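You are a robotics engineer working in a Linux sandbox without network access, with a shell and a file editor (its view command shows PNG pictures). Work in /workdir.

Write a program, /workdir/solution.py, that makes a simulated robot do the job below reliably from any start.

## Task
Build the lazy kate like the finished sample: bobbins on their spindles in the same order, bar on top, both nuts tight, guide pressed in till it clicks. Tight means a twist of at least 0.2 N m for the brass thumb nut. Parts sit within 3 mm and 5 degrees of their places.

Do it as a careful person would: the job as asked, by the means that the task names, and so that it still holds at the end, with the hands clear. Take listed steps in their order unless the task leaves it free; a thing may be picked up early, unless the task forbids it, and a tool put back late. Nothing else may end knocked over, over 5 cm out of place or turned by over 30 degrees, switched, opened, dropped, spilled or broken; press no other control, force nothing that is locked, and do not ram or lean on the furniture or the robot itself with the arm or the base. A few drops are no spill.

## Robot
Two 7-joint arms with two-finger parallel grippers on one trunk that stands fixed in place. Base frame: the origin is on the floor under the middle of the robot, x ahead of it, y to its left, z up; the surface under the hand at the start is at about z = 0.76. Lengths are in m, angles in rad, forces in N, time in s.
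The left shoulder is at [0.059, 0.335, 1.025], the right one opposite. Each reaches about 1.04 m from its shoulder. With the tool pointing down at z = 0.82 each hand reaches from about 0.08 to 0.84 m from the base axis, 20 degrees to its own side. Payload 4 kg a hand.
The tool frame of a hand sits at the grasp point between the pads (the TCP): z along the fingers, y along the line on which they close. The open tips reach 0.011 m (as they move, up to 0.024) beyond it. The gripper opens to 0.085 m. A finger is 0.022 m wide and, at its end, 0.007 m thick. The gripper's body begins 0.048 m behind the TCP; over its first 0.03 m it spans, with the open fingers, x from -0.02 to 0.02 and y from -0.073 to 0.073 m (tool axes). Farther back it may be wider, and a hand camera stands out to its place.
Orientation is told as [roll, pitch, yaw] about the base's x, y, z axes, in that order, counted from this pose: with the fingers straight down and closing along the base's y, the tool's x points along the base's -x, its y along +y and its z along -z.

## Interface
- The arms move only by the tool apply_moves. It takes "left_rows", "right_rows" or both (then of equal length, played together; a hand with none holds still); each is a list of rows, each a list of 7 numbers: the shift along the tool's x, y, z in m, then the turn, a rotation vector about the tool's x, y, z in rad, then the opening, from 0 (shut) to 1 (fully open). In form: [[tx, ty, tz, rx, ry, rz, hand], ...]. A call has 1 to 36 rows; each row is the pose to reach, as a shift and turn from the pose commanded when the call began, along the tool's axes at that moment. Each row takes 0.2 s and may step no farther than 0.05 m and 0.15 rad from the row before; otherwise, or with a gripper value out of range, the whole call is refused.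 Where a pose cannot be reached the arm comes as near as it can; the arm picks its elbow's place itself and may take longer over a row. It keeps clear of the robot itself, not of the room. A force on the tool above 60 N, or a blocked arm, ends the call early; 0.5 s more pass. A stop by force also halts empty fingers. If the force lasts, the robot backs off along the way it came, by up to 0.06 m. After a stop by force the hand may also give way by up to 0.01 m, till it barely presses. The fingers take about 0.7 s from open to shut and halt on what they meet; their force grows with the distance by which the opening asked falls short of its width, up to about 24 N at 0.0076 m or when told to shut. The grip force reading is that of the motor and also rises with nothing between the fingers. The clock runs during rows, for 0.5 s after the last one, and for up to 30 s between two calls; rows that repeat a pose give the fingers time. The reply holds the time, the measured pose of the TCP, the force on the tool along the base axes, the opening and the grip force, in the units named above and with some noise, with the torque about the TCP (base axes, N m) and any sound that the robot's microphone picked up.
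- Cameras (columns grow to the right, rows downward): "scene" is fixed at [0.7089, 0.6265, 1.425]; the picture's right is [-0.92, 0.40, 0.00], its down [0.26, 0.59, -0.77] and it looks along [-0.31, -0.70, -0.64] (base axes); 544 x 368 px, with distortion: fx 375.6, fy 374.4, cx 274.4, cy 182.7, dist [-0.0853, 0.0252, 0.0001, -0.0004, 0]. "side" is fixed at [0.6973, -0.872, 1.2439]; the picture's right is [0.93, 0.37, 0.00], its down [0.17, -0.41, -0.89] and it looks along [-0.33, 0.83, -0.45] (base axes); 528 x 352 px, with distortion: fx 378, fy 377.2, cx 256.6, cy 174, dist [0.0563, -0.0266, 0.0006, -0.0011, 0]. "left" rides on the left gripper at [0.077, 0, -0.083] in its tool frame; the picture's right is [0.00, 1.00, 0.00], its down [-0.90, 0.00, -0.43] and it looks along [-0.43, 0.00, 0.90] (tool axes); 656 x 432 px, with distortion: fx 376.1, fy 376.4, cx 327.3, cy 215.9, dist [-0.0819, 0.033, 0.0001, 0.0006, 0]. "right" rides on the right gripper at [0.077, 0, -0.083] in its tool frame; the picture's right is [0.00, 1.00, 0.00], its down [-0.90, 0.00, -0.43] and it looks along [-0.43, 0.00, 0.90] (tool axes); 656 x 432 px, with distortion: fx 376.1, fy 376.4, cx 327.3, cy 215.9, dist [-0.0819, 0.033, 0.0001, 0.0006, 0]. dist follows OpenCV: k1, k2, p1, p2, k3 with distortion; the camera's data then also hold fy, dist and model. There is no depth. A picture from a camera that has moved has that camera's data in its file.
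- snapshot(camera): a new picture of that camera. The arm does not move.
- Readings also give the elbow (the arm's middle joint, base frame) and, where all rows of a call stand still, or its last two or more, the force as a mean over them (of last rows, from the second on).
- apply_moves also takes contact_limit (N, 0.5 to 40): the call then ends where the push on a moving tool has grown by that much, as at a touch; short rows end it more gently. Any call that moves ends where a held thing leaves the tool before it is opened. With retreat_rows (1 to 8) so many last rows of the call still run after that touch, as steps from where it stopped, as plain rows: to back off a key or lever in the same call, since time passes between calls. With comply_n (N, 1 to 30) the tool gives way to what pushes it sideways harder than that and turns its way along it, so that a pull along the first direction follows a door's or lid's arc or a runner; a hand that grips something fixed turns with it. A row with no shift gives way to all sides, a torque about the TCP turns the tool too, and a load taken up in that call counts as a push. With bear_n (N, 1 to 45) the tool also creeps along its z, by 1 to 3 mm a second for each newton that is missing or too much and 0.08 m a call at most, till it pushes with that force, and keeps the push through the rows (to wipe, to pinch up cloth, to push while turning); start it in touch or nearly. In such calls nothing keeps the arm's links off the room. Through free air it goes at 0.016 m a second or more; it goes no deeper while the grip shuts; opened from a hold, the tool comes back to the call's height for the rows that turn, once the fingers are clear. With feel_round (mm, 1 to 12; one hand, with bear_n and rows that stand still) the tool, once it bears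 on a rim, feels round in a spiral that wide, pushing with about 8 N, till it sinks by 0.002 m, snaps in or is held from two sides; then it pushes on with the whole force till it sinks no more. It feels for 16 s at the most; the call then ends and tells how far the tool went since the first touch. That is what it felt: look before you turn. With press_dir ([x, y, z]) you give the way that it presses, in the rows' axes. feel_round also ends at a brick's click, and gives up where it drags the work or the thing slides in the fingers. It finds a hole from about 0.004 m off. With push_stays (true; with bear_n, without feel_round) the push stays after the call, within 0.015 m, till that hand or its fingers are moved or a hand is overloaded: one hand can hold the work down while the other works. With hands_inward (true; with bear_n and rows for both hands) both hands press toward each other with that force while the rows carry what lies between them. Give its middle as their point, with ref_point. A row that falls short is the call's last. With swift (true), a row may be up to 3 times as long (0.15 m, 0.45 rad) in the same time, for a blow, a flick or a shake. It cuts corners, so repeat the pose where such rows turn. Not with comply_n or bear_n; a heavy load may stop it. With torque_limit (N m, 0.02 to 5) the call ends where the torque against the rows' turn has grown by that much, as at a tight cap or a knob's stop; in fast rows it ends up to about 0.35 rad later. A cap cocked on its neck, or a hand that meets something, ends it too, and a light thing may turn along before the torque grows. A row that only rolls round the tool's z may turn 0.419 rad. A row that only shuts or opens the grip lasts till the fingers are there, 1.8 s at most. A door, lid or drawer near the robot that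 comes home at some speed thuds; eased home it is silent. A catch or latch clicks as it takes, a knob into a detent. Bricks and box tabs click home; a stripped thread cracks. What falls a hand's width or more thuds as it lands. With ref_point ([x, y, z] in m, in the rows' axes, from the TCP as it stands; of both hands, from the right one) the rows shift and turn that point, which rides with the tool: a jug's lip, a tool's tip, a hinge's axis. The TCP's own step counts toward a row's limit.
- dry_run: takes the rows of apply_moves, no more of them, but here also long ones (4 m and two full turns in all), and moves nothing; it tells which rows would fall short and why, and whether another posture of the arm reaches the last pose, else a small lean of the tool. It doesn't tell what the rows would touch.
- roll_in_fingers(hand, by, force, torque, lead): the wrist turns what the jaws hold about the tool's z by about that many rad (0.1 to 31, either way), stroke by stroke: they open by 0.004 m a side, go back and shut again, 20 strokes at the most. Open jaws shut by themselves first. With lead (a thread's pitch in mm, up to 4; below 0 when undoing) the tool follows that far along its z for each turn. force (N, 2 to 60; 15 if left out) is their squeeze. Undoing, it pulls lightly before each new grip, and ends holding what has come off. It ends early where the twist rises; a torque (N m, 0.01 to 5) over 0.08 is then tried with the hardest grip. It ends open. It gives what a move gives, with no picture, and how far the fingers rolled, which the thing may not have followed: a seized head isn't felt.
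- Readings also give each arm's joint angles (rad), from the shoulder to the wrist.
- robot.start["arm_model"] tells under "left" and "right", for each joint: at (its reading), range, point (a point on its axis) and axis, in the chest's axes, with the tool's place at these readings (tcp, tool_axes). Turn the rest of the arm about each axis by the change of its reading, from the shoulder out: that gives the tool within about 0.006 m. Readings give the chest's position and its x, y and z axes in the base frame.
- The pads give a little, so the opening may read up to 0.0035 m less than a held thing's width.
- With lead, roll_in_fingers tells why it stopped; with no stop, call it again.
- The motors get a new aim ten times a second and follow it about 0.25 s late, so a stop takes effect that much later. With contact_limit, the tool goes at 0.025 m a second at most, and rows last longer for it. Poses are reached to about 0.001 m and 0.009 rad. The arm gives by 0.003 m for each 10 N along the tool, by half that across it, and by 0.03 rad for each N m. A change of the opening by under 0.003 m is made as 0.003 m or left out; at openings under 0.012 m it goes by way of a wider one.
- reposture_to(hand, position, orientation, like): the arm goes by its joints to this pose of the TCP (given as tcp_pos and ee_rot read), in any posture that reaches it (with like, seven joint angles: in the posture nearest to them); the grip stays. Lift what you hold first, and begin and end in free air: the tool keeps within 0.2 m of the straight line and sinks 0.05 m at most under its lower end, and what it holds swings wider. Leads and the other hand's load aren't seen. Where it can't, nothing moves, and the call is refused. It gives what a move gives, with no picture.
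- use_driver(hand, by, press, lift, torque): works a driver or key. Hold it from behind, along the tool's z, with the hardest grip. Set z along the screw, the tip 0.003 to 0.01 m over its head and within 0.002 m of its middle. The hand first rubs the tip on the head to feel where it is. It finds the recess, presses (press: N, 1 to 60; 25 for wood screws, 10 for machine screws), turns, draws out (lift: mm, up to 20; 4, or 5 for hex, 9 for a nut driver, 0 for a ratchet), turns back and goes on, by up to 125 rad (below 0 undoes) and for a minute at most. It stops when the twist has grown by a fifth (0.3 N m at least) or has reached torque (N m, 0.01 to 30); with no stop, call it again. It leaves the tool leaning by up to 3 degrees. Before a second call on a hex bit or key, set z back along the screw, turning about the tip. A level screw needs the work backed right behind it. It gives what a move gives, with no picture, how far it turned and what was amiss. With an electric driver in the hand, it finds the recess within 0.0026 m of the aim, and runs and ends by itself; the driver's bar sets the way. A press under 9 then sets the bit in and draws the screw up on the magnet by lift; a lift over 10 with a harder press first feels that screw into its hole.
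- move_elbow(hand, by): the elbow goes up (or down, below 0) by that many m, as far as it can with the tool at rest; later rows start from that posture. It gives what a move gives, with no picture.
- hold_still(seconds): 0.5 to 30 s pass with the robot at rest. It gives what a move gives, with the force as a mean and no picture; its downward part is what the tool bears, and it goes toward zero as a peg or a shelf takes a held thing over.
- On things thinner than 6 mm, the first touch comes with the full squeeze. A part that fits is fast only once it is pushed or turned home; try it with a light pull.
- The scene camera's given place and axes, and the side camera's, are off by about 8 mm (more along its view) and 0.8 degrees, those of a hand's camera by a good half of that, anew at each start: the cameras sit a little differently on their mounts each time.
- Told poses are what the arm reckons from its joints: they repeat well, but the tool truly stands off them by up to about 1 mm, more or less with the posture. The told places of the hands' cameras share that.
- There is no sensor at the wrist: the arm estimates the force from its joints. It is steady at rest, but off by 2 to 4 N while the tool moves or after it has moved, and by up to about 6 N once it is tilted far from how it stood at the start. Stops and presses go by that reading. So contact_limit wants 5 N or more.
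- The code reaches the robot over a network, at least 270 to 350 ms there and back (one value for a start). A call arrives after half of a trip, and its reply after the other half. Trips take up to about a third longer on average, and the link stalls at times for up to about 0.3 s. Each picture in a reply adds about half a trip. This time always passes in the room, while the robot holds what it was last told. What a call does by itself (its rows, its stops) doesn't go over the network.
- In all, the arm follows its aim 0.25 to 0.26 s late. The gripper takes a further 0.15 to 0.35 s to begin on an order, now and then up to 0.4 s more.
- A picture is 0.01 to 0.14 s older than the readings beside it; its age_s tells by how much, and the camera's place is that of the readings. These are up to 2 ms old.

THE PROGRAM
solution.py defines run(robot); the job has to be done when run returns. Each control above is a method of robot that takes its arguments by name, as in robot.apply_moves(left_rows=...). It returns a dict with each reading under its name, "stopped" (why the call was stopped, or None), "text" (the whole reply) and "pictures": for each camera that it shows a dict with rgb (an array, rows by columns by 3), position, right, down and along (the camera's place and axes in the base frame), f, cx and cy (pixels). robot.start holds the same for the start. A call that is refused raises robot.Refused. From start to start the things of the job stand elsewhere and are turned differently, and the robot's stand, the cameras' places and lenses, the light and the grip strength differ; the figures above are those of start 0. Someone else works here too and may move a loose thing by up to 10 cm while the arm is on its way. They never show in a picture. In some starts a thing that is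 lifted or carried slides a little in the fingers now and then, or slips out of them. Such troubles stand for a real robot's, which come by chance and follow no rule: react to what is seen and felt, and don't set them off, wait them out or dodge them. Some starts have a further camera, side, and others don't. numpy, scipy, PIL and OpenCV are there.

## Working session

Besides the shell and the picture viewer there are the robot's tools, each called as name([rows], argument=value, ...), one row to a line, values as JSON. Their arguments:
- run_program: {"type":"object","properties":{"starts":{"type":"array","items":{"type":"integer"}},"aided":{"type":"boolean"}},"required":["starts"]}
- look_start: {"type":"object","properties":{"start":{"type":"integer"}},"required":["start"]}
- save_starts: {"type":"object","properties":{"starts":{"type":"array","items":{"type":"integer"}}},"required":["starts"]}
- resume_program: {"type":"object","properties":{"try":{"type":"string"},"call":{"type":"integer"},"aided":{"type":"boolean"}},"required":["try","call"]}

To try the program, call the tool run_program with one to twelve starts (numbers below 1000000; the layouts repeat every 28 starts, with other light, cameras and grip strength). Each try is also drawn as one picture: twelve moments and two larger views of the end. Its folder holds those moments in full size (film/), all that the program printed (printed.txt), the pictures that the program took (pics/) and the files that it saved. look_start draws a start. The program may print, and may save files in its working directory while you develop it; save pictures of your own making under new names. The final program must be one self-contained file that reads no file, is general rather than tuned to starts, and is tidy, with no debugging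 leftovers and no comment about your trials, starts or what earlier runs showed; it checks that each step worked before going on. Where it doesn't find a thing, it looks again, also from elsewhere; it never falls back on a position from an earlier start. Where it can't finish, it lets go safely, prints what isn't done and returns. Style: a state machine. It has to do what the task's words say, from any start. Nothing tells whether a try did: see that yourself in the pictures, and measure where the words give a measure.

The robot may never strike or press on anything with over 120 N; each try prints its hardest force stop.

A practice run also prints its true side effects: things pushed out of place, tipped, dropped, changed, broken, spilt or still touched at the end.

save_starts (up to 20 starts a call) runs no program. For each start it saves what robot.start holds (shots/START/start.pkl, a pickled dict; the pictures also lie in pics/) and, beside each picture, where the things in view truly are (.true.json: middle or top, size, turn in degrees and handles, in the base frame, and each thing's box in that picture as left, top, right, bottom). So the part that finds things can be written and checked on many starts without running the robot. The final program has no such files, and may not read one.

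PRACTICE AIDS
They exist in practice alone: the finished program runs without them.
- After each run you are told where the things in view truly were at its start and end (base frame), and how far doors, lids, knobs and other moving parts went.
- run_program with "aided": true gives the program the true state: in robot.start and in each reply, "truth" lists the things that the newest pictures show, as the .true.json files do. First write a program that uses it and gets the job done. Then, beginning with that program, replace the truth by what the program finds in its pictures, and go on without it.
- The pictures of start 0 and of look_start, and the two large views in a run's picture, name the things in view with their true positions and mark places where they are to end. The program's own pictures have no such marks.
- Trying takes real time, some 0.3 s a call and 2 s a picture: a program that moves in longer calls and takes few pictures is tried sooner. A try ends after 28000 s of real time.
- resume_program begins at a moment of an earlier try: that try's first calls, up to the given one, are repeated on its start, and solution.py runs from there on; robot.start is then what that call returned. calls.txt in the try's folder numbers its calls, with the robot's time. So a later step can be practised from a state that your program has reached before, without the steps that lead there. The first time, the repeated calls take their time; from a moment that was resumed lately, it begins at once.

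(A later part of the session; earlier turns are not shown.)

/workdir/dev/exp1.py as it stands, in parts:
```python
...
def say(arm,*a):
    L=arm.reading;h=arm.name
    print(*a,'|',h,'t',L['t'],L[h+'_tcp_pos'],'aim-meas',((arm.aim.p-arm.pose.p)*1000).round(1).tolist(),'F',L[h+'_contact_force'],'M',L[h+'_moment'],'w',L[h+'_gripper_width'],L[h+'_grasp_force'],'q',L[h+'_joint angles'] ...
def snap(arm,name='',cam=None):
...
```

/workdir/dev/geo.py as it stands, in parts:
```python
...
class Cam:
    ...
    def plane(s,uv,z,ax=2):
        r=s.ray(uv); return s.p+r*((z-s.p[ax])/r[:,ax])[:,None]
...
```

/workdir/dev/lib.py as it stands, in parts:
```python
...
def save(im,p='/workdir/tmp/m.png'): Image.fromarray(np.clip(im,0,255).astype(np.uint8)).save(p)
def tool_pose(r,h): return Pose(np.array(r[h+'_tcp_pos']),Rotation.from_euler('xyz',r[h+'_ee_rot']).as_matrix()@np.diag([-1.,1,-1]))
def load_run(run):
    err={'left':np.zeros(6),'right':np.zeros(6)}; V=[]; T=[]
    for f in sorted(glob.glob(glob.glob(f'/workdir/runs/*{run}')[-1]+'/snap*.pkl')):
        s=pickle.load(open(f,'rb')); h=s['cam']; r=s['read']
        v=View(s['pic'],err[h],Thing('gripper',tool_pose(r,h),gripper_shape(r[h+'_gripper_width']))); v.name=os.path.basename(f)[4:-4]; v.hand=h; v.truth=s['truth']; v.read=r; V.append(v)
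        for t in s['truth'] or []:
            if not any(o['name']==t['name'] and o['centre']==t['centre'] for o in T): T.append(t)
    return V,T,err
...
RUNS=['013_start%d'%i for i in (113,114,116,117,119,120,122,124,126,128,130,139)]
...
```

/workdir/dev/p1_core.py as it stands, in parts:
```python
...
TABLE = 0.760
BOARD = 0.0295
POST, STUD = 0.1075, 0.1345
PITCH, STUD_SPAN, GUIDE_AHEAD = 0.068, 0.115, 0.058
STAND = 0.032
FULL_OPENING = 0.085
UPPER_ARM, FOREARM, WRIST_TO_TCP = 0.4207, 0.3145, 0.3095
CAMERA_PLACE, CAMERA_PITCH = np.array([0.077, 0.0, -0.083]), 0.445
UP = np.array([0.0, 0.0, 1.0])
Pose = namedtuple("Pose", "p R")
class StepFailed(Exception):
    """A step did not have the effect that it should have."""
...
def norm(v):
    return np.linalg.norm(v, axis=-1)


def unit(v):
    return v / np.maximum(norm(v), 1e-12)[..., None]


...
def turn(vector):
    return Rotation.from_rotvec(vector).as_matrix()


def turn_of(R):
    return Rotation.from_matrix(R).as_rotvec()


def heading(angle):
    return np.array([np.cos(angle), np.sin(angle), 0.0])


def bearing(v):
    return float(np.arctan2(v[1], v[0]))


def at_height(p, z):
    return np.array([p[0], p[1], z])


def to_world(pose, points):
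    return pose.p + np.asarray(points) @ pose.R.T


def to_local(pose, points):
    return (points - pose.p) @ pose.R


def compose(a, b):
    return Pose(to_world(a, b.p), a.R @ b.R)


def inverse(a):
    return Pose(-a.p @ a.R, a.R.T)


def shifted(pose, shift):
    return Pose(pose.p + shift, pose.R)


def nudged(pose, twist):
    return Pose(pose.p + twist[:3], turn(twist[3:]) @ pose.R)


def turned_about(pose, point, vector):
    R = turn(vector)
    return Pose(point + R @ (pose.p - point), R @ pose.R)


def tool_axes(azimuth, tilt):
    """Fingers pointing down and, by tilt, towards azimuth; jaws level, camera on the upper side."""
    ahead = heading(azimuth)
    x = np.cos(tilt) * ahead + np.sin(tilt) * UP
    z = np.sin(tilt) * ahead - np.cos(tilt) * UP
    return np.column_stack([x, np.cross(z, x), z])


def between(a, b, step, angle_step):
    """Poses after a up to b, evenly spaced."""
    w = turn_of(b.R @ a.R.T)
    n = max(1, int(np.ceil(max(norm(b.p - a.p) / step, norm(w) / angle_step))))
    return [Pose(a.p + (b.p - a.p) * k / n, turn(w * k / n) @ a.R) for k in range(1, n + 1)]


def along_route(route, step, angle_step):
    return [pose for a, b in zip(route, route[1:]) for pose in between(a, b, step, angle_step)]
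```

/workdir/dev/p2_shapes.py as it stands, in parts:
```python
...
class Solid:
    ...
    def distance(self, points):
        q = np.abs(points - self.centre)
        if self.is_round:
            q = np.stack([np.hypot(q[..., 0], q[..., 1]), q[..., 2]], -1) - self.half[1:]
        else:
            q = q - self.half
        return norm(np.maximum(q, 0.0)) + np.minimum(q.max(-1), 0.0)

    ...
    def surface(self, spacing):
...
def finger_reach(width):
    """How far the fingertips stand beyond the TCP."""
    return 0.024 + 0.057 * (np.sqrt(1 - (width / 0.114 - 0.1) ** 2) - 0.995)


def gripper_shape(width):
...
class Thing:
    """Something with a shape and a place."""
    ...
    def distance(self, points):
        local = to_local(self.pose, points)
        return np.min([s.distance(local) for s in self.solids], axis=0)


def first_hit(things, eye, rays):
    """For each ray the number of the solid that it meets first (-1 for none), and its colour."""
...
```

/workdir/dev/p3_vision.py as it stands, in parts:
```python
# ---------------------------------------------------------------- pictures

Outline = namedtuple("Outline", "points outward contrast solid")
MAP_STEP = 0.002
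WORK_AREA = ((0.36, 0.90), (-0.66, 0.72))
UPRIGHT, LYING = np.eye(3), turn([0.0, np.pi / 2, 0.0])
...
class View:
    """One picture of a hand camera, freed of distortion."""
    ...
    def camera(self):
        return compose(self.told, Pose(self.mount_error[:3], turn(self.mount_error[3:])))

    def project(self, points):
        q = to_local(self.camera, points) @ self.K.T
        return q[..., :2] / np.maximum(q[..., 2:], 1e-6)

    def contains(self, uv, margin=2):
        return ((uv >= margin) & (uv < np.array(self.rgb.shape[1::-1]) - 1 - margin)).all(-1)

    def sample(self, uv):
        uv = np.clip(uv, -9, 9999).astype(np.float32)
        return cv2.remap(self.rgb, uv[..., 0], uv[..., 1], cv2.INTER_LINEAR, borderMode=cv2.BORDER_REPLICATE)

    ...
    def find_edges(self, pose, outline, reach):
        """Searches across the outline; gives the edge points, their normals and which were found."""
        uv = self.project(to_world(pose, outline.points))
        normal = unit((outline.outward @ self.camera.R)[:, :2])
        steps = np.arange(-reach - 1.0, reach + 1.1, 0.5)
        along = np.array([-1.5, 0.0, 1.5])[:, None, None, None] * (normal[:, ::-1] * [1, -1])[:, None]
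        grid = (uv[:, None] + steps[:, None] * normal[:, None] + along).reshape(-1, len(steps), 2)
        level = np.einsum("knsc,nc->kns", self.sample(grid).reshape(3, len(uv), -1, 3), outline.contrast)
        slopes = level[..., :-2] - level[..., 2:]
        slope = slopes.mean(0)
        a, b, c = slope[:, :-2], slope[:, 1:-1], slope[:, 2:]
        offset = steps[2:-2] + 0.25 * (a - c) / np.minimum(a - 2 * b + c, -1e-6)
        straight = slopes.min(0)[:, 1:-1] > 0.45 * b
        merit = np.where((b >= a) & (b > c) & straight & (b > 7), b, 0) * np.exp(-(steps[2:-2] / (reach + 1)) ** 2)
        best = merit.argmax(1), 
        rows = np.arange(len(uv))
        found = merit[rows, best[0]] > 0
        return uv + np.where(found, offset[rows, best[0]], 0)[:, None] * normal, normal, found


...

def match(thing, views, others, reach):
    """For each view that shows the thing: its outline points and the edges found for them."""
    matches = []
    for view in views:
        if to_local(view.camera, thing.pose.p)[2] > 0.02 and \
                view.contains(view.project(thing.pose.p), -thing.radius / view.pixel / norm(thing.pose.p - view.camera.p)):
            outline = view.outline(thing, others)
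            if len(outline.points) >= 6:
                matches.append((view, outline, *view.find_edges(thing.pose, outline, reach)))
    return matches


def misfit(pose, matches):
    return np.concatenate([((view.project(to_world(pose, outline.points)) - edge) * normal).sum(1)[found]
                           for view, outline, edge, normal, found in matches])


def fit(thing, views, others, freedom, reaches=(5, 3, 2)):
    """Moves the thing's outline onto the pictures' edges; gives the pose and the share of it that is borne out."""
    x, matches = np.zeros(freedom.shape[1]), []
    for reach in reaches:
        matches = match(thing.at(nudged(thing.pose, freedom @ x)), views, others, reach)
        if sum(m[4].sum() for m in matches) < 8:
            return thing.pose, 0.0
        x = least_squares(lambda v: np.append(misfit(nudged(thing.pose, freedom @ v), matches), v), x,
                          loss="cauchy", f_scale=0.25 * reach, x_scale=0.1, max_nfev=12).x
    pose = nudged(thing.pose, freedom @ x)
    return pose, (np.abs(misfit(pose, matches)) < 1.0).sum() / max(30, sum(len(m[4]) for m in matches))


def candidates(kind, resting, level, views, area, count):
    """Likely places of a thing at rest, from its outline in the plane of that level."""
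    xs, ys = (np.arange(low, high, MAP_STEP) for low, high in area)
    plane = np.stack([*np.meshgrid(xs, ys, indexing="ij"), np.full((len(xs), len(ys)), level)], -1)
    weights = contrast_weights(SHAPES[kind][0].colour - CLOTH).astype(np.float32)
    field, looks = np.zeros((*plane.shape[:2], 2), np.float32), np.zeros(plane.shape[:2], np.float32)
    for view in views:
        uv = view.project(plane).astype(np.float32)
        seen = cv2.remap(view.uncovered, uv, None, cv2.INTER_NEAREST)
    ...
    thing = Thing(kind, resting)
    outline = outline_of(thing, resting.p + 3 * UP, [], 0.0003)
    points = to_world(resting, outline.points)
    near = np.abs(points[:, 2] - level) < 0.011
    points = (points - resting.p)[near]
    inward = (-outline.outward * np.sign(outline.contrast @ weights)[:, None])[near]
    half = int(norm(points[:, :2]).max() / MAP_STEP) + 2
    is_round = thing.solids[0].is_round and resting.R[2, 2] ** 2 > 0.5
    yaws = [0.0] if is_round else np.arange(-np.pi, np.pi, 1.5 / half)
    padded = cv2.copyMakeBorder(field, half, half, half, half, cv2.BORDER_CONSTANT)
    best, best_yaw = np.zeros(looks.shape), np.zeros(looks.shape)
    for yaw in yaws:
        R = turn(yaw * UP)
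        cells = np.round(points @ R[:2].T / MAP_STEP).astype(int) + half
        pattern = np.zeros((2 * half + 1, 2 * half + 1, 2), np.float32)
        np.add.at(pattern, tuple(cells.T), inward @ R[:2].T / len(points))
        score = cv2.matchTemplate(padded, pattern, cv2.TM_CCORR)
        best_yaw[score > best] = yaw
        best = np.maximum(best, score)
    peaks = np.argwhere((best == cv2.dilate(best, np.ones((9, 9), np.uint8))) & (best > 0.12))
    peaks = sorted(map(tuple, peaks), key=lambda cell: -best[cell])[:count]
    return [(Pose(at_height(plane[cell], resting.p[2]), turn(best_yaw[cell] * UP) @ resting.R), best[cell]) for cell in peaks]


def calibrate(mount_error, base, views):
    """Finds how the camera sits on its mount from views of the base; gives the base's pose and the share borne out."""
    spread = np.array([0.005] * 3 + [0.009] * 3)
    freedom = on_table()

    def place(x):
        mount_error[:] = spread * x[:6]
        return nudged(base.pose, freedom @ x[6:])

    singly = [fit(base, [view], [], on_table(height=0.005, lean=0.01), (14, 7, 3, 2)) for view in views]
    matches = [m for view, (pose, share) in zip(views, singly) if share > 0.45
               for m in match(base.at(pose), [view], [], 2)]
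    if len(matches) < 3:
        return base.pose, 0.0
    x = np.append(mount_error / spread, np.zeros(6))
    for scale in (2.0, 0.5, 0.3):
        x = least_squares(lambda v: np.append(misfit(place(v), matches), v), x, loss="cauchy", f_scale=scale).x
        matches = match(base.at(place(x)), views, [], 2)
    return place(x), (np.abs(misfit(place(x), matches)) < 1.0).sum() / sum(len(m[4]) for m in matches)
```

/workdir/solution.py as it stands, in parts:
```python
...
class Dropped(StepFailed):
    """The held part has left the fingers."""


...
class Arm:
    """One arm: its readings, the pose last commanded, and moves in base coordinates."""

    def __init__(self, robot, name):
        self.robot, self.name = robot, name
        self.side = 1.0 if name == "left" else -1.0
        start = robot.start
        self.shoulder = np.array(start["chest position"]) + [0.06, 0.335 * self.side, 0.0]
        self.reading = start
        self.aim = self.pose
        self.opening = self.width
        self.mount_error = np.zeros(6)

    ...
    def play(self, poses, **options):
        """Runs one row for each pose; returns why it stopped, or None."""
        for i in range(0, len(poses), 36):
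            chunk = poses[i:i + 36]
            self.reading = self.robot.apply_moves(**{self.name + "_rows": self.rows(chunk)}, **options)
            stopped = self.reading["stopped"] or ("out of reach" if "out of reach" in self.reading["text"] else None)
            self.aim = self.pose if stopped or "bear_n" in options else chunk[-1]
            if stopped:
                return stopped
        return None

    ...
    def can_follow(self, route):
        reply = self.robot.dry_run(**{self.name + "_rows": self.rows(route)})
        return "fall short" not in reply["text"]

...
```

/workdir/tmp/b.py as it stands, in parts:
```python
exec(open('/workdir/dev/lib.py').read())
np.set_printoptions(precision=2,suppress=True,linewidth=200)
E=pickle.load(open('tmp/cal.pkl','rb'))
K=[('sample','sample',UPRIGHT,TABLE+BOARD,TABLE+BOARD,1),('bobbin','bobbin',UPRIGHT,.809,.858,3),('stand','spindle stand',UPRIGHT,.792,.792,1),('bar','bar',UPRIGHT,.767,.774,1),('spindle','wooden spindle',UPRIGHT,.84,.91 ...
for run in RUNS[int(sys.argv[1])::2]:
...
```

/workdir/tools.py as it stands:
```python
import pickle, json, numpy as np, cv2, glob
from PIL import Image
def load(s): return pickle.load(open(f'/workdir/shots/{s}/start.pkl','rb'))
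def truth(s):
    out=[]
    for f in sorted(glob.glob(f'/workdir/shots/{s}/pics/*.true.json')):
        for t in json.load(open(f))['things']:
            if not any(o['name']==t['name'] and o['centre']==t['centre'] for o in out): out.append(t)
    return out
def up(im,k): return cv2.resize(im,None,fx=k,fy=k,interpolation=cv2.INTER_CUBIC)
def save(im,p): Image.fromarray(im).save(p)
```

```bash
cd /workdir && python3 - <<'E'
s=open('dev/p3_vision.py').read()
s=s.replace('''        best = merit.argmax(1), 
        rows = np.arange(len(uv))
        found = merit[rows, best[0]] > 0
        return uv + np.where(found, offset[rows, best[0]], 0)[:, None] * normal, normal, found
''','''        best = np.arange(len(uv)), merit.argmax(1)
        found = merit[best] > 0
        return uv + np.where(found, offset[best], 0)[:, None] * normal, normal, found
''')
a=s.index('def match('); b=s.index('def candidates(')
s=s[:a]+'''def match(thing, views, others, reach):
    """For each view that shows the thing: its outline and the edges found for it."""
    matches = []
    for view in views:
        offset = to_local(view.camera, thing.pose.p)
        if offset[2] > 0.02 and view.contains(view.project(thing.pose.p), -thing.radius / view.pixel / norm(offset)):
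            outline = view.outline(thing, others)
            if len(outline.points) >= 8:
                matches.append(Match(view, outline, *view.find_edges(thing.pose, outline, reach)))
    return matches


def misfit(pose, matches):
    return np.concatenate([((m.view.project(to_world(pose, m.outline.points)) - m.edge) * m.normal).sum(1)[m.found]
                           for m in matches])


def fit(thing, views, others, freedom, reaches=(5, 3, 2)):
    """Moves the thing's outline onto the pictures' edges, along the columns of freedom."""
    x, matches = np.zeros(freedom.shape[1]), []
    for reach in reaches:
        matches = match(thing.at(nudged(thing.pose, freedom @ x)), views, others, reach)
        if sum(m.found.sum() for m in matches) < 8:
            return Fit(thing.pose, 0.0, 0, sum(len(m.found) for m in matches))
        x = least_squares(lambda v: np.append(misfit(nudged(thing.pose, freedom @ v), matches), v), x,
                          loss="cauchy", f_scale=0.25 * reach, x_scale=0.1, max_nfev=12).x
    pose = nudged(thing.pose, freedom @ x)
    tolerance = 1.2 if len(views) == 1 else 1.8
    good = np.array([(np.abs(misfit(pose, [m])) < tolerance).sum() for m in matches])
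    points = np.array([len(m.found) for m in matches])
    return Fit(pose, good.sum() / max(30, points.sum()), int((good > 0.45 * points).sum()), points.sum())


'''+s[b:]
s=s.replace('''MAP_STEP = 0.002''','''Match = namedtuple("Match", "view outline edge normal found")
Fit = namedtuple("Fit", "pose share witnesses points")
MAP_STEP = 0.002''')
s=s.replace('''    yaws = [0.0] if is_round else np.arange(-np.pi, np.pi, 1.5 / half)
''','''    span = np.pi if kind in ("base", "sample", "guide", "nut") else np.pi / 2
    yaws = [0.0] if is_round else np.arange(-span, span, min(2.2 / half, 0.2))
''')
s=s.replace('''    return [(Pose(at_height(plane[cell], resting.p[2]), turn(best_yaw[cell] * UP) @ resting.R), best[cell]) for cell in peaks]''','''    return [Pose(at_height(plane[cell], resting.p[2]), turn(best_yaw[cell] * UP) @ resting.R) for cell in peaks]''')
s=s.replace('''    matches = [m for view, (pose, share) in zip(views, singly) if share > 0.45
               for m in match(base.at(pose), [view], [], 2)]
    if len(matches) < 3:
        return base.pose, 0.0''','''    matches = [m for view, found in zip(views, singly) if found.share > 0.55
               for m in match(base.at(found.pose), [view], [], 2)]
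    if len(matches) < 4:
        return base.pose, 0.0''')
s=s.replace("sum(len(m[4]) for m in matches)","sum(len(m.found) for m in matches)")
s+='''def thread_colour(pose, views, others):
    """Share of red, green and blue in the thread of a bobbin that stands or lies there."""
    bobbin, samples = Thing("bobbin", pose), []
    for view in views:
        aims = to_world(pose, bobbin.solids[2].surface(0.008) * [0.7, 0.7, 0.8])
        number, _ = first_hit([bobbin, view.gripper, *others], view.camera.p, unit(aims - view.camera.p))
        uv = view.project(aims)
        uv = uv[(number == 2) & view.contains(uv)]
        if len(uv):
            samples.append(view.sample(uv[None])[0])
    if sum(map(len, samples)) < 15:
        return None
    colours = np.vstack(samples)
    return np.median(colours / (colours.sum(1, keepdims=True) + 1), axis=0)


'''
open('dev/p3_vision.py','w').write(s)
E
cat > dev/p4_arm.py <<'E'
# ---------------------------------------------------------------- arms

NEAREST, FARTHEST = 0.28, 0.718
READY_JOINTS = [-0.3, 0.0, 0.0, 1.85, 0.0, 0.9, 0.3]
READINGS_ZERO = np.diag([-1.0, 1.0, -1.0])


class Dropped(StepFailed):
    """The held part has left the fingers."""


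class Arm:
    """One arm: its readings, the pose last commanded, and moves in base coordinates."""

    def __init__(self, robot, name):
        self.robot, self.name = robot, name
        side = 1.0 if name == "left" else -1.0
        self.shoulder = np.array(robot.start["chest position"]) + [0.06, 0.335 * side, 0.0]
        self.ready = Pose(np.array([0.44, 0.45 * side, 1.10]), tool_axes(0.0, CAMERA_PITCH))
        self.side = side
        self.reading = robot.start
        self.aim, self.opening = self.pose, self.width
        self.mount_error = np.zeros(6)
        self.held = None
        self.heard = ""

    @property
    def pose(self):
        R = Rotation.from_euler("xyz", self.reading[self.name + "_ee_rot"]).as_matrix()
        return Pose(np.array(self.reading[self.name + "_tcp_pos"]), R @ READINGS_ZERO)

    @property
    def width(self):
        return self.reading[self.name + "_gripper_width"]

    @property
    def force(self):
        return np.array(self.reading[self.name + "_contact_force"])

    @property
    def moment(self):
        return np.array(self.reading[self.name + "_moment"])

    @property
    def gripper(self):
        return Thing("gripper", self.pose, gripper_shape(self.width))

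    def rows(self, poses):
        hand = float(np.clip(self.opening / FULL_OPENING, 0.0, 1.0))
        p, R = self.aim
        return [[*map(float, (q.p - p) @ R), *map(float, turn_of(R.T @ q.R)), hand] for q in poses]

    def play(self, poses, **options):
        """Runs one row for each pose; tells whether a touch or a twist stopped it."""
        for i in range(0, len(poses), 36):
            chunk = poses[i:i + 36]
            self.reading = self.robot.apply_moves(**{self.name + "_rows": self.rows(chunk)}, **options)
            stopped, short = self.reading["stopped"], "out of reach" in self.reading["text"]
            self.heard += str(self.reading.get("heard", ""))
            self.aim = self.pose if stopped or short or "bear_n" in options else chunk[-1]
            if self.held and self.opening == 0 and (
                    "left the tool" in str(stopped) or self.width < GRIP_WIDTH[self.held.kind] / 2):
                raise Dropped(f"the {self.held.kind} slipped out of the fingers")
            if short and norm(self.pose.p - chunk[-1].p) + 0.1 * norm(turn_of(self.pose.R @ chunk[-1].R.T)) > 0.004:
                raise StepFailed(f"the {self.name} hand fell short")
            if stopped and not options:
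                raise StepFailed(f"the {self.name} hand met something")
            if stopped:
                return True
        return False

    def move(self, goal, step=0.03, **options):
        return self.play(between(self.aim, goal, step, 0.1), **options)

    def travel(self, poses):
        """Goes through free air, and there draws the tracked command to what is measured."""
        self.play([*poses, poses[-1]])
        error = np.append(self.pose.p - self.aim.p, turn_of(self.pose.R @ self.aim.R.T))
        self.aim = nudged(self.aim, error * (0.5 if norm(error[:3]) < 0.002 else 1.0))

    def grip(self, opening):
        self.opening = opening
        self.play([self.aim, self.aim])

    def reposture(self):
        angles = Rotation.from_matrix(self.ready.R @ READINGS_ZERO).as_euler("xyz")
        self.reading = self.robot.reposture_to(hand=self.name, position=self.ready.p.tolist(),
                                               orientation=angles.tolist(), like=READY_JOINTS)
        self.aim = self.pose

    def look(self):
        picture = self.robot.snapshot(camera=self.name)["pictures"][self.name]
        return View(picture, self.mount_error, self.gripper)

    def can_follow(self, poses):
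        return "fall short" not in self.robot.dry_run(**{self.name + "_rows": self.rows(poses)})["text"]

    def to_wrist(self, pose):
        return pose.p - WRIST_TO_TCP * pose.R[:, 2] - self.shoulder

    def wrist_angles(self, pose):
        """Bend of the wrist and twist of the hand for this pose, with the elbow straight up."""
        reach, line = norm(self.to_wrist(pose)), unit(self.to_wrist(pose))
        hinge = unit(np.cross(UP, line))
        cosine = (reach ** 2 + FOREARM ** 2 - UPPER_ARM ** 2) / (2 * reach * FOREARM)
        forearm = turn(hinge * np.arccos(np.clip(cosine, -1.0, 1.0))) @ line
        y, z = pose.R[:, 1], pose.R[:, 2]
        bend = np.arccos(np.clip(forearm @ z, -1.0, 1.0))
        carried = turn(unit(np.cross(forearm, z)) * bend) @ hinge
        return bend, np.arctan2(np.cross(carried, -y) @ z, -carried @ y)

    def strain(self, pose):
        """How awkward the pose is for this arm; inf where it is out of reach."""
        reach = norm(self.to_wrist(pose))
        if not NEAREST <= reach <= FARTHEST:
            return np.inf
        bend, twist = self.wrist_angles(pose)
        if bend > 1.85 or abs(twist) > 2.6:
            return np.inf
        return 0.12 * twist ** 2 + 15 * max(0.0, reach - 0.67) + 8 * max(0.0, 0.36 - reach)

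    def within_reach(self, pose):
        """The pose, shifted level towards or away from the shoulder as far as that is needed."""
        wrist = self.to_wrist(pose)
        level = np.sqrt(max(np.clip(norm(wrist), NEAREST, FARTHEST) ** 2 - wrist[2] ** 2, 0.0))
        return shifted(pose, (level - norm(wrist[:2])) * heading(bearing(wrist)))


def view_pose(target, azimuth, tilt, distance, lead=0.17):
    """Tool pose whose camera has the target at that distance, by the angle lead above its axis."""
    R, slope = tool_axes(azimuth, tilt), tilt - CAMERA_PITCH + lead
    sight = np.sin(slope) * heading(azimuth) - np.cos(slope) * UP
    return Pose(target - distance * sight - R @ CAMERA_PLACE, R)


E
cat > dev/p5_plan.py <<'E'
# ---------------------------------------------------------------- planning

Plan = namedtuple("Plan", "cost arm part_pose opening grasp seated")
GRIP_WIDTH = {"spindle": 0.010, "bobbin": 0.052, "bar": 0.026, "nut": 0.0265, "guide": 0.019}
ENTRY = {"spindle": 0.020, "bobbin": 0.128, "bar": 0.027, "nut": 0.013, "guide": 0.016}
HOVER = 0.007
APPROACH = 0.07
ALL_ROUND = np.arange(-np.pi, np.pi, np.pi / 12)
TURNED_OVER = turn([0.0, np.pi, 0.0])


@functools.lru_cache(maxsize=64)
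def gripper_points(width):
    shape = gripper_shape(width)
    return np.vstack([solid.surface(0.014 if i < 6 else 0.007) for i, solid in enumerate(shape)])


def clearance(points, poses, things, enough=0.04):
    """Least distance between the things and points that ride with each of the poses."""
    cloud = np.vstack([to_world(pose, points) for pose in poses])
    least = enough
    for thing in things:
        near = cloud[norm(cloud - thing.pose.p) < thing.radius + least]
        if len(near):
            least = min(least, thing.distance(near).min())
    return least


def crowding(gap):
    return np.inf if gap < 0.0005 else 2.5 * np.exp(-gap / 0.005)


def cheapest(options, further_cost):
    """Of (cost, option) pairs the one whose cost is least once its further cost is added."""
    best = np.inf, None
    for cost, option in sorted(options, key=lambda pair: pair[0]):
        if cost >= best[0]:
            break
        cost += further_cost(option)
        if cost < best[0]:
            best = cost, option
    return best


def is_upright(pose):
    return abs(pose.R[2, 2]) > 0.7


def lowest_point(thing):
    return min(to_world(thing.pose, solid.surface(0.01))[:, 2].min() for solid in thing.solids)


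def grasp_styles(part):
    """Ways to take the part: (cost, the part's pose as counted, pinched point, azimuths, tilt)."""
    pose, kind = part.pose, part.kind
    ends = [pose] if kind in ("guide", "nut") else [pose, Pose(pose.p, pose.R @ TURNED_OVER)]
    if kind == "bar":
        pose = max(ends, key=lambda end: end.R[2, 2])
        for sign, along, tilt in itertools.product((1, -1), (0, 0.034, -0.034, 0.06, -0.06), (0.3, 0.55, 0.75, 0.95)):
            cost = 12 * abs(along) + 1.5 * (tilt - 0.3)
            yield cost, pose, to_world(pose, [0, along, 0]), [bearing(sign * pose.R[:, 1])], tilt
    elif is_upright(pose):
        pose = max(ends, key=lambda end: end.R[2, 2])
        height = {"spindle": 0.044, "bobbin": 0.027, "guide": 0.014, "nut": 0.002}[kind]
        for tilt in (0.2, 0.35, 0.5, 0.62, 0.78):
            yield 2.5 * abs(tilt - (0.35 if kind == "nut" else 0.5)), pose, to_world(pose, height * UP), ALL_ROUND, tilt
    else:
        heights = {"spindle": (0.044, 0.02, 0.06), "bobbin": (0.025,), "guide": (0.014,), "nut": (0.002,)}[kind]
        for pose, height, sign, tilt in itertools.product(ends, heights, (1, -1), (-0.5, -0.3, 0.0, 0.3, 0.5)):
            yield 20 * abs(height - heights[0]), pose, to_world(pose, height * UP), [bearing(sign * pose.R[:, 2])], tilt


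def grasp_pose(part, pinch, azimuth, tilt, floor):
    """Tool pose with the pads on the pinched point and the fingertips just clear of the floor."""
    width = GRIP_WIDTH[part.kind]
    R, tip = tool_axes(azimuth, tilt), finger_reach(width)
    shallow = pinch[2] - floor < 0.015
    pad = np.array([-0.009 * np.sin(tilt), 0.0, tip - 0.005]) if shallow else np.array([0.0, 0.0, tip - 0.018])
    p = pinch - R @ pad
    lowest = p[2] - tip * np.cos(tilt) - 0.011 * abs(np.sin(tilt))
    return Pose(p + max(0.0, floor + min(0.003, 0.15 * width) - lowest) * UP, R)


def seated_poses(kind, in_hand, seat):
    """Tool poses that put the held part on its seat, one for each way that it may be turned there."""
    spins = (0.0, np.pi) if kind == "bar" else ALL_ROUND
    return [compose(turned_about(seat, seat.p, spin * UP), inverse(in_hand)) for spin in spins]


def release_opening(kind):
    return GRIP_WIDTH[kind] + (0.007 if kind == "bobbin" else 0.012)


def release_rise(kind, seated, things):
    """How far short of its seat the part is let go, for the fingers to stay clear, and their clearance."""
    points = gripper_points(release_opening(kind))
    gap = -1.0
    for rise in (0.0, 0.015, 0.03, 0.045) if kind == "bobbin" else (0.0,):
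        gap = clearance(points, [shifted(seated, z * UP) for z in rise + np.arange(0, 0.08, 0.015)], things)
        if gap > 0.003:
            break
    return rise, gap


def plan_seating(arm, kind, in_hand, seat, things):
    """The best tool pose at the seat for a part that is held like this, and its cost."""
    def further_cost(seated):
        rise, gap = release_rise(kind, seated, things)
        lowest = to_world(seated, gripper_points(release_opening(kind)))[:, 2].min() + rise
        return 30 * rise + crowding(gap) + (np.inf if lowest < TABLE + 0.001 else 0.0)

    return cheapest([(arm.strain(seated) + arm.strain(shifted(seated, (ENTRY[kind] + HOVER + 0.005) * UP)), seated)
                     for seated in seated_poses(kind, in_hand, seat)], further_cost)


def plan_transfers(arms, part, seat, things):
    """Ways to take the part from where it is to the seat, the best first."""
    others = [thing for thing in things if thing is not part]
    floor, width = lowest_point(part), GRIP_WIDTH[part.kind]
    plans = []
    for arm in arms:
        for cost, part_pose, pinch, azimuths, tilt in sorted(grasp_styles(part), key=lambda style: style[0]):
            def further_cost(option):
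                grasp, opening = option
                way = [shifted(grasp, z * UP) for z in np.linspace(0, APPROACH, 6)]
                points = gripper_points(opening)
                scrapes = to_world(grasp, points)[:, 2].min() < TABLE
                return np.inf if scrapes else crowding(clearance(points, way, others))

            if len(plans) >= 3 and cost > sorted(plan.cost for plan in plans)[2]:
                break
            grasps = [grasp_pose(part, pinch, azimuth, tilt, floor) for azimuth in azimuths]
            strains = [arm.strain(grasp) + arm.strain(shifted(grasp, APPROACH * UP)) for grasp in grasps]
            taking, best = cheapest([(strain + extra, (grasp, width + margin)) for grasp, strain in zip(grasps, strains)
                                     for margin, extra in ((0.02, 0.0), (0.009, 0.5))], further_cost)
            if best is not None:
                seating, seated = plan_seating(arm, part.kind, compose(inverse(best[0]), part_pose), seat, others)
                if seated is not None:
                    plans.append(Plan(cost + taking + seating, arm, part_pose, best[1], best[0], seated))
    return sorted(plans, key=lambda plan: plan.cost)


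def plan_route(arm, goal, things):
    """Poses that lead up, across and down to the goal, as low as leaves room to spare."""
    start = arm.aim
    points = gripper_points(round(max(arm.width, arm.opening), 3))
    if arm.held:
        points = np.vstack([points, *[to_world(arm.held.pose, s.surface(0.007)) for s in arm.held.solids]])
    at_ends = min(clearance(points, [pose], things, 0.012) for pose in (start, goal)) - 0.002
    twists = [arm.wrist_angles(pose)[1] for pose in (start, goal)]
    best = -np.inf, None
    for z in np.arange(max(start.p[2], goal.p[2]), 1.22, 0.02):
        tops = [Pose(at_height(pose.p, z), pose.R) for pose in (start, goal)]
        if abs(twists[0] - twists[1]) > 2.4:
            middle = (tops[0].p + tops[1].p) / 2
            tops.insert(1, Pose(middle, tool_axes(bearing(middle - arm.shoulder), 0.6)))
        legs = [[arm.within_reach(pose) for pose in along_route(leg, 0.016, 0.06)]
                for leg in ([start, tops[0]], tops, [tops[-1], goal])]
        spare = min(clearance(points, legs[1], things) - 0.022, clearance(points, legs[0] + legs[2], things) - at_ends)
        if spare > best[0]:
            best = spare, legs
        if spare >= 0:
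            break
    if best[0] < -0.018:
        raise StepFailed("there is no clear way for the hand")
    return [pose for leg in best[1] for pose in leg[::-2][::-1]]


E
cat > tmp/c.py <<'E'
exec(open('/workdir/dev/lib.py').read())
for _f in ('p4_arm','p5_plan'): exec(compile(open(f'/workdir/dev/{_f}.py').read(),_f,'exec'))
from tools import load,truth
class Rb: pass
def world_from(T):
    W=[]
    for t in T:
        n=t['name']; c=np.array(t['centre']); yaw=np.radians(t['yaw']); Rz=turn((yaw+np.pi/2)*UP)
        if 'kate' in n: W.append(Thing('base' if 'base' in n else 'sample',Pose(at_height(c+[0.0215,0,0],TABLE+BOARD),UPRIGHT)))
        elif n=='spindle stand': W.append(Thing('stand',Pose(at_height(c,TABLE+STAND),Rz)))
        elif n=='wooden spindle': W.append(Thing('spindle',Pose(c,UPRIGHT)))
        elif 'bobbin' in n: W.append(Thing('bobbin',Pose(c,UPRIGHT))); W[-1].thread=n
        elif 'bar' in n: W.append(Thing('bar',Pose(c,Rz)))
        elif 'nut' in n: W.append(Thing('nut',Pose(c,UPRIGHT)))
        elif 'white thread' in n: W.append(Thing('guide',Pose(c,UPRIGHT if t['tilt']<30 else turn(np.radians(187)*UP)@LYING)))
    return W
SEATS=[*[('spindle',(0,y,0.054)) for y in SLOTS],*[('bobbin',(0,y,0.049)) for y in SLOTS],('bar',(0,0,POST+0.007)),*[('nut',(0,y,POST+0.022)) for y in STUDS],('guide',(-GUIDE_AHEAD,0,0.012))]
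if __name__=='__main__':
  for run in RUNS[int(sys.argv[1])::2]:
    V,T,err=load_run(run); W=world_from(T); rb=Rb(); rb.start=load(0); arms=[Arm(rb,'left'),Arm(rb,'right')]
    base=[t for t in W if t.kind=='base'][0]; out=[]; t0=time.time()
    for kind,loc in SEATS:
        seat=compose(base.pose,Pose(np.array(loc),UPRIGHT))
        C=[t for t in W if t.kind==kind and not t.placed and (kind!='bobbin' or ['blue','yellow','red'][SLOTS.index(loc[1])] in t.thread)]
        P=sorted([(p,c) for c in C for p in plan_transfers(arms,c,seat,W)[:1]],key=lambda x:x[0].cost)
        if not P: out.append(kind+' NONE'); c=C[0]
        else:
            p,c=P[0]; O=[t for t in W if t is not c]
            gap=clearance(gripper_points(p.opening),[shifted(p.grasp,z*UP) for z in np.linspace(0,.07,6)],O); rr=release_rise(kind,p.seated,O)
            out.append('%s %s c%.1f t%.2f g%.0f/%.0f%s'%(kind[:3],p.arm.name[0],p.cost,np.arcsin(p.grasp.R[2,0]),gap*1000,rr[1]*1000,' r%.0f'%(rr[0]*1000) if rr[0] else ''))
        c.pose=seat; c.placed=True
    print(run[-3:],' | '.join(out),round(time.time()-t0))
E
export OMP_NUM_THREADS=1 OPENBLAS_NUM_THREADS=1; python3 tmp/c.py 0 > tmp/o0 2>&1 & python3 tmp/c.py 1 > tmp/o1 2>&1; wait; cat tmp/o0 tmp/o1
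```

```text
Traceback (most recent call last):
  File "/workdir/tmp/c.py", line 20, in <module>
    V,T,err=load_run(run); W=world_from(T); rb=Rb(); rb.start=load(0); arms=[Arm(rb,'left'),Arm(rb,'right')]
                             ~~~~~~~~~~^^^
  File "/workdir/tmp/c.py", line 8, in world_from
    n=t['name']; c=np.array(t['centre']); yaw=np.radians(t['yaw']); Rz=turn((yaw+np.pi/2)*UP)
                                                         ~^^^^^^^
KeyError: 'yaw'
Traceback (most recent call last):
  File "/workdir/tmp/c.py", line 20, in <module>
    V,T,err=load_run(run); W=world_from(T); rb=Rb(); rb.start=load(0); arms=[Arm(rb,'left'),Arm(rb,'right')]
                             ~~~~~~~~~~^^^
  File "/workdir/tmp/c.py", line 8, in world_from
    n=t['name']; c=np.array(t['centre']); yaw=np.radians(t['yaw']); Rz=turn((yaw+np.pi/2)*UP)
                                                         ~^^^^^^^
KeyError: 'yaw'
```

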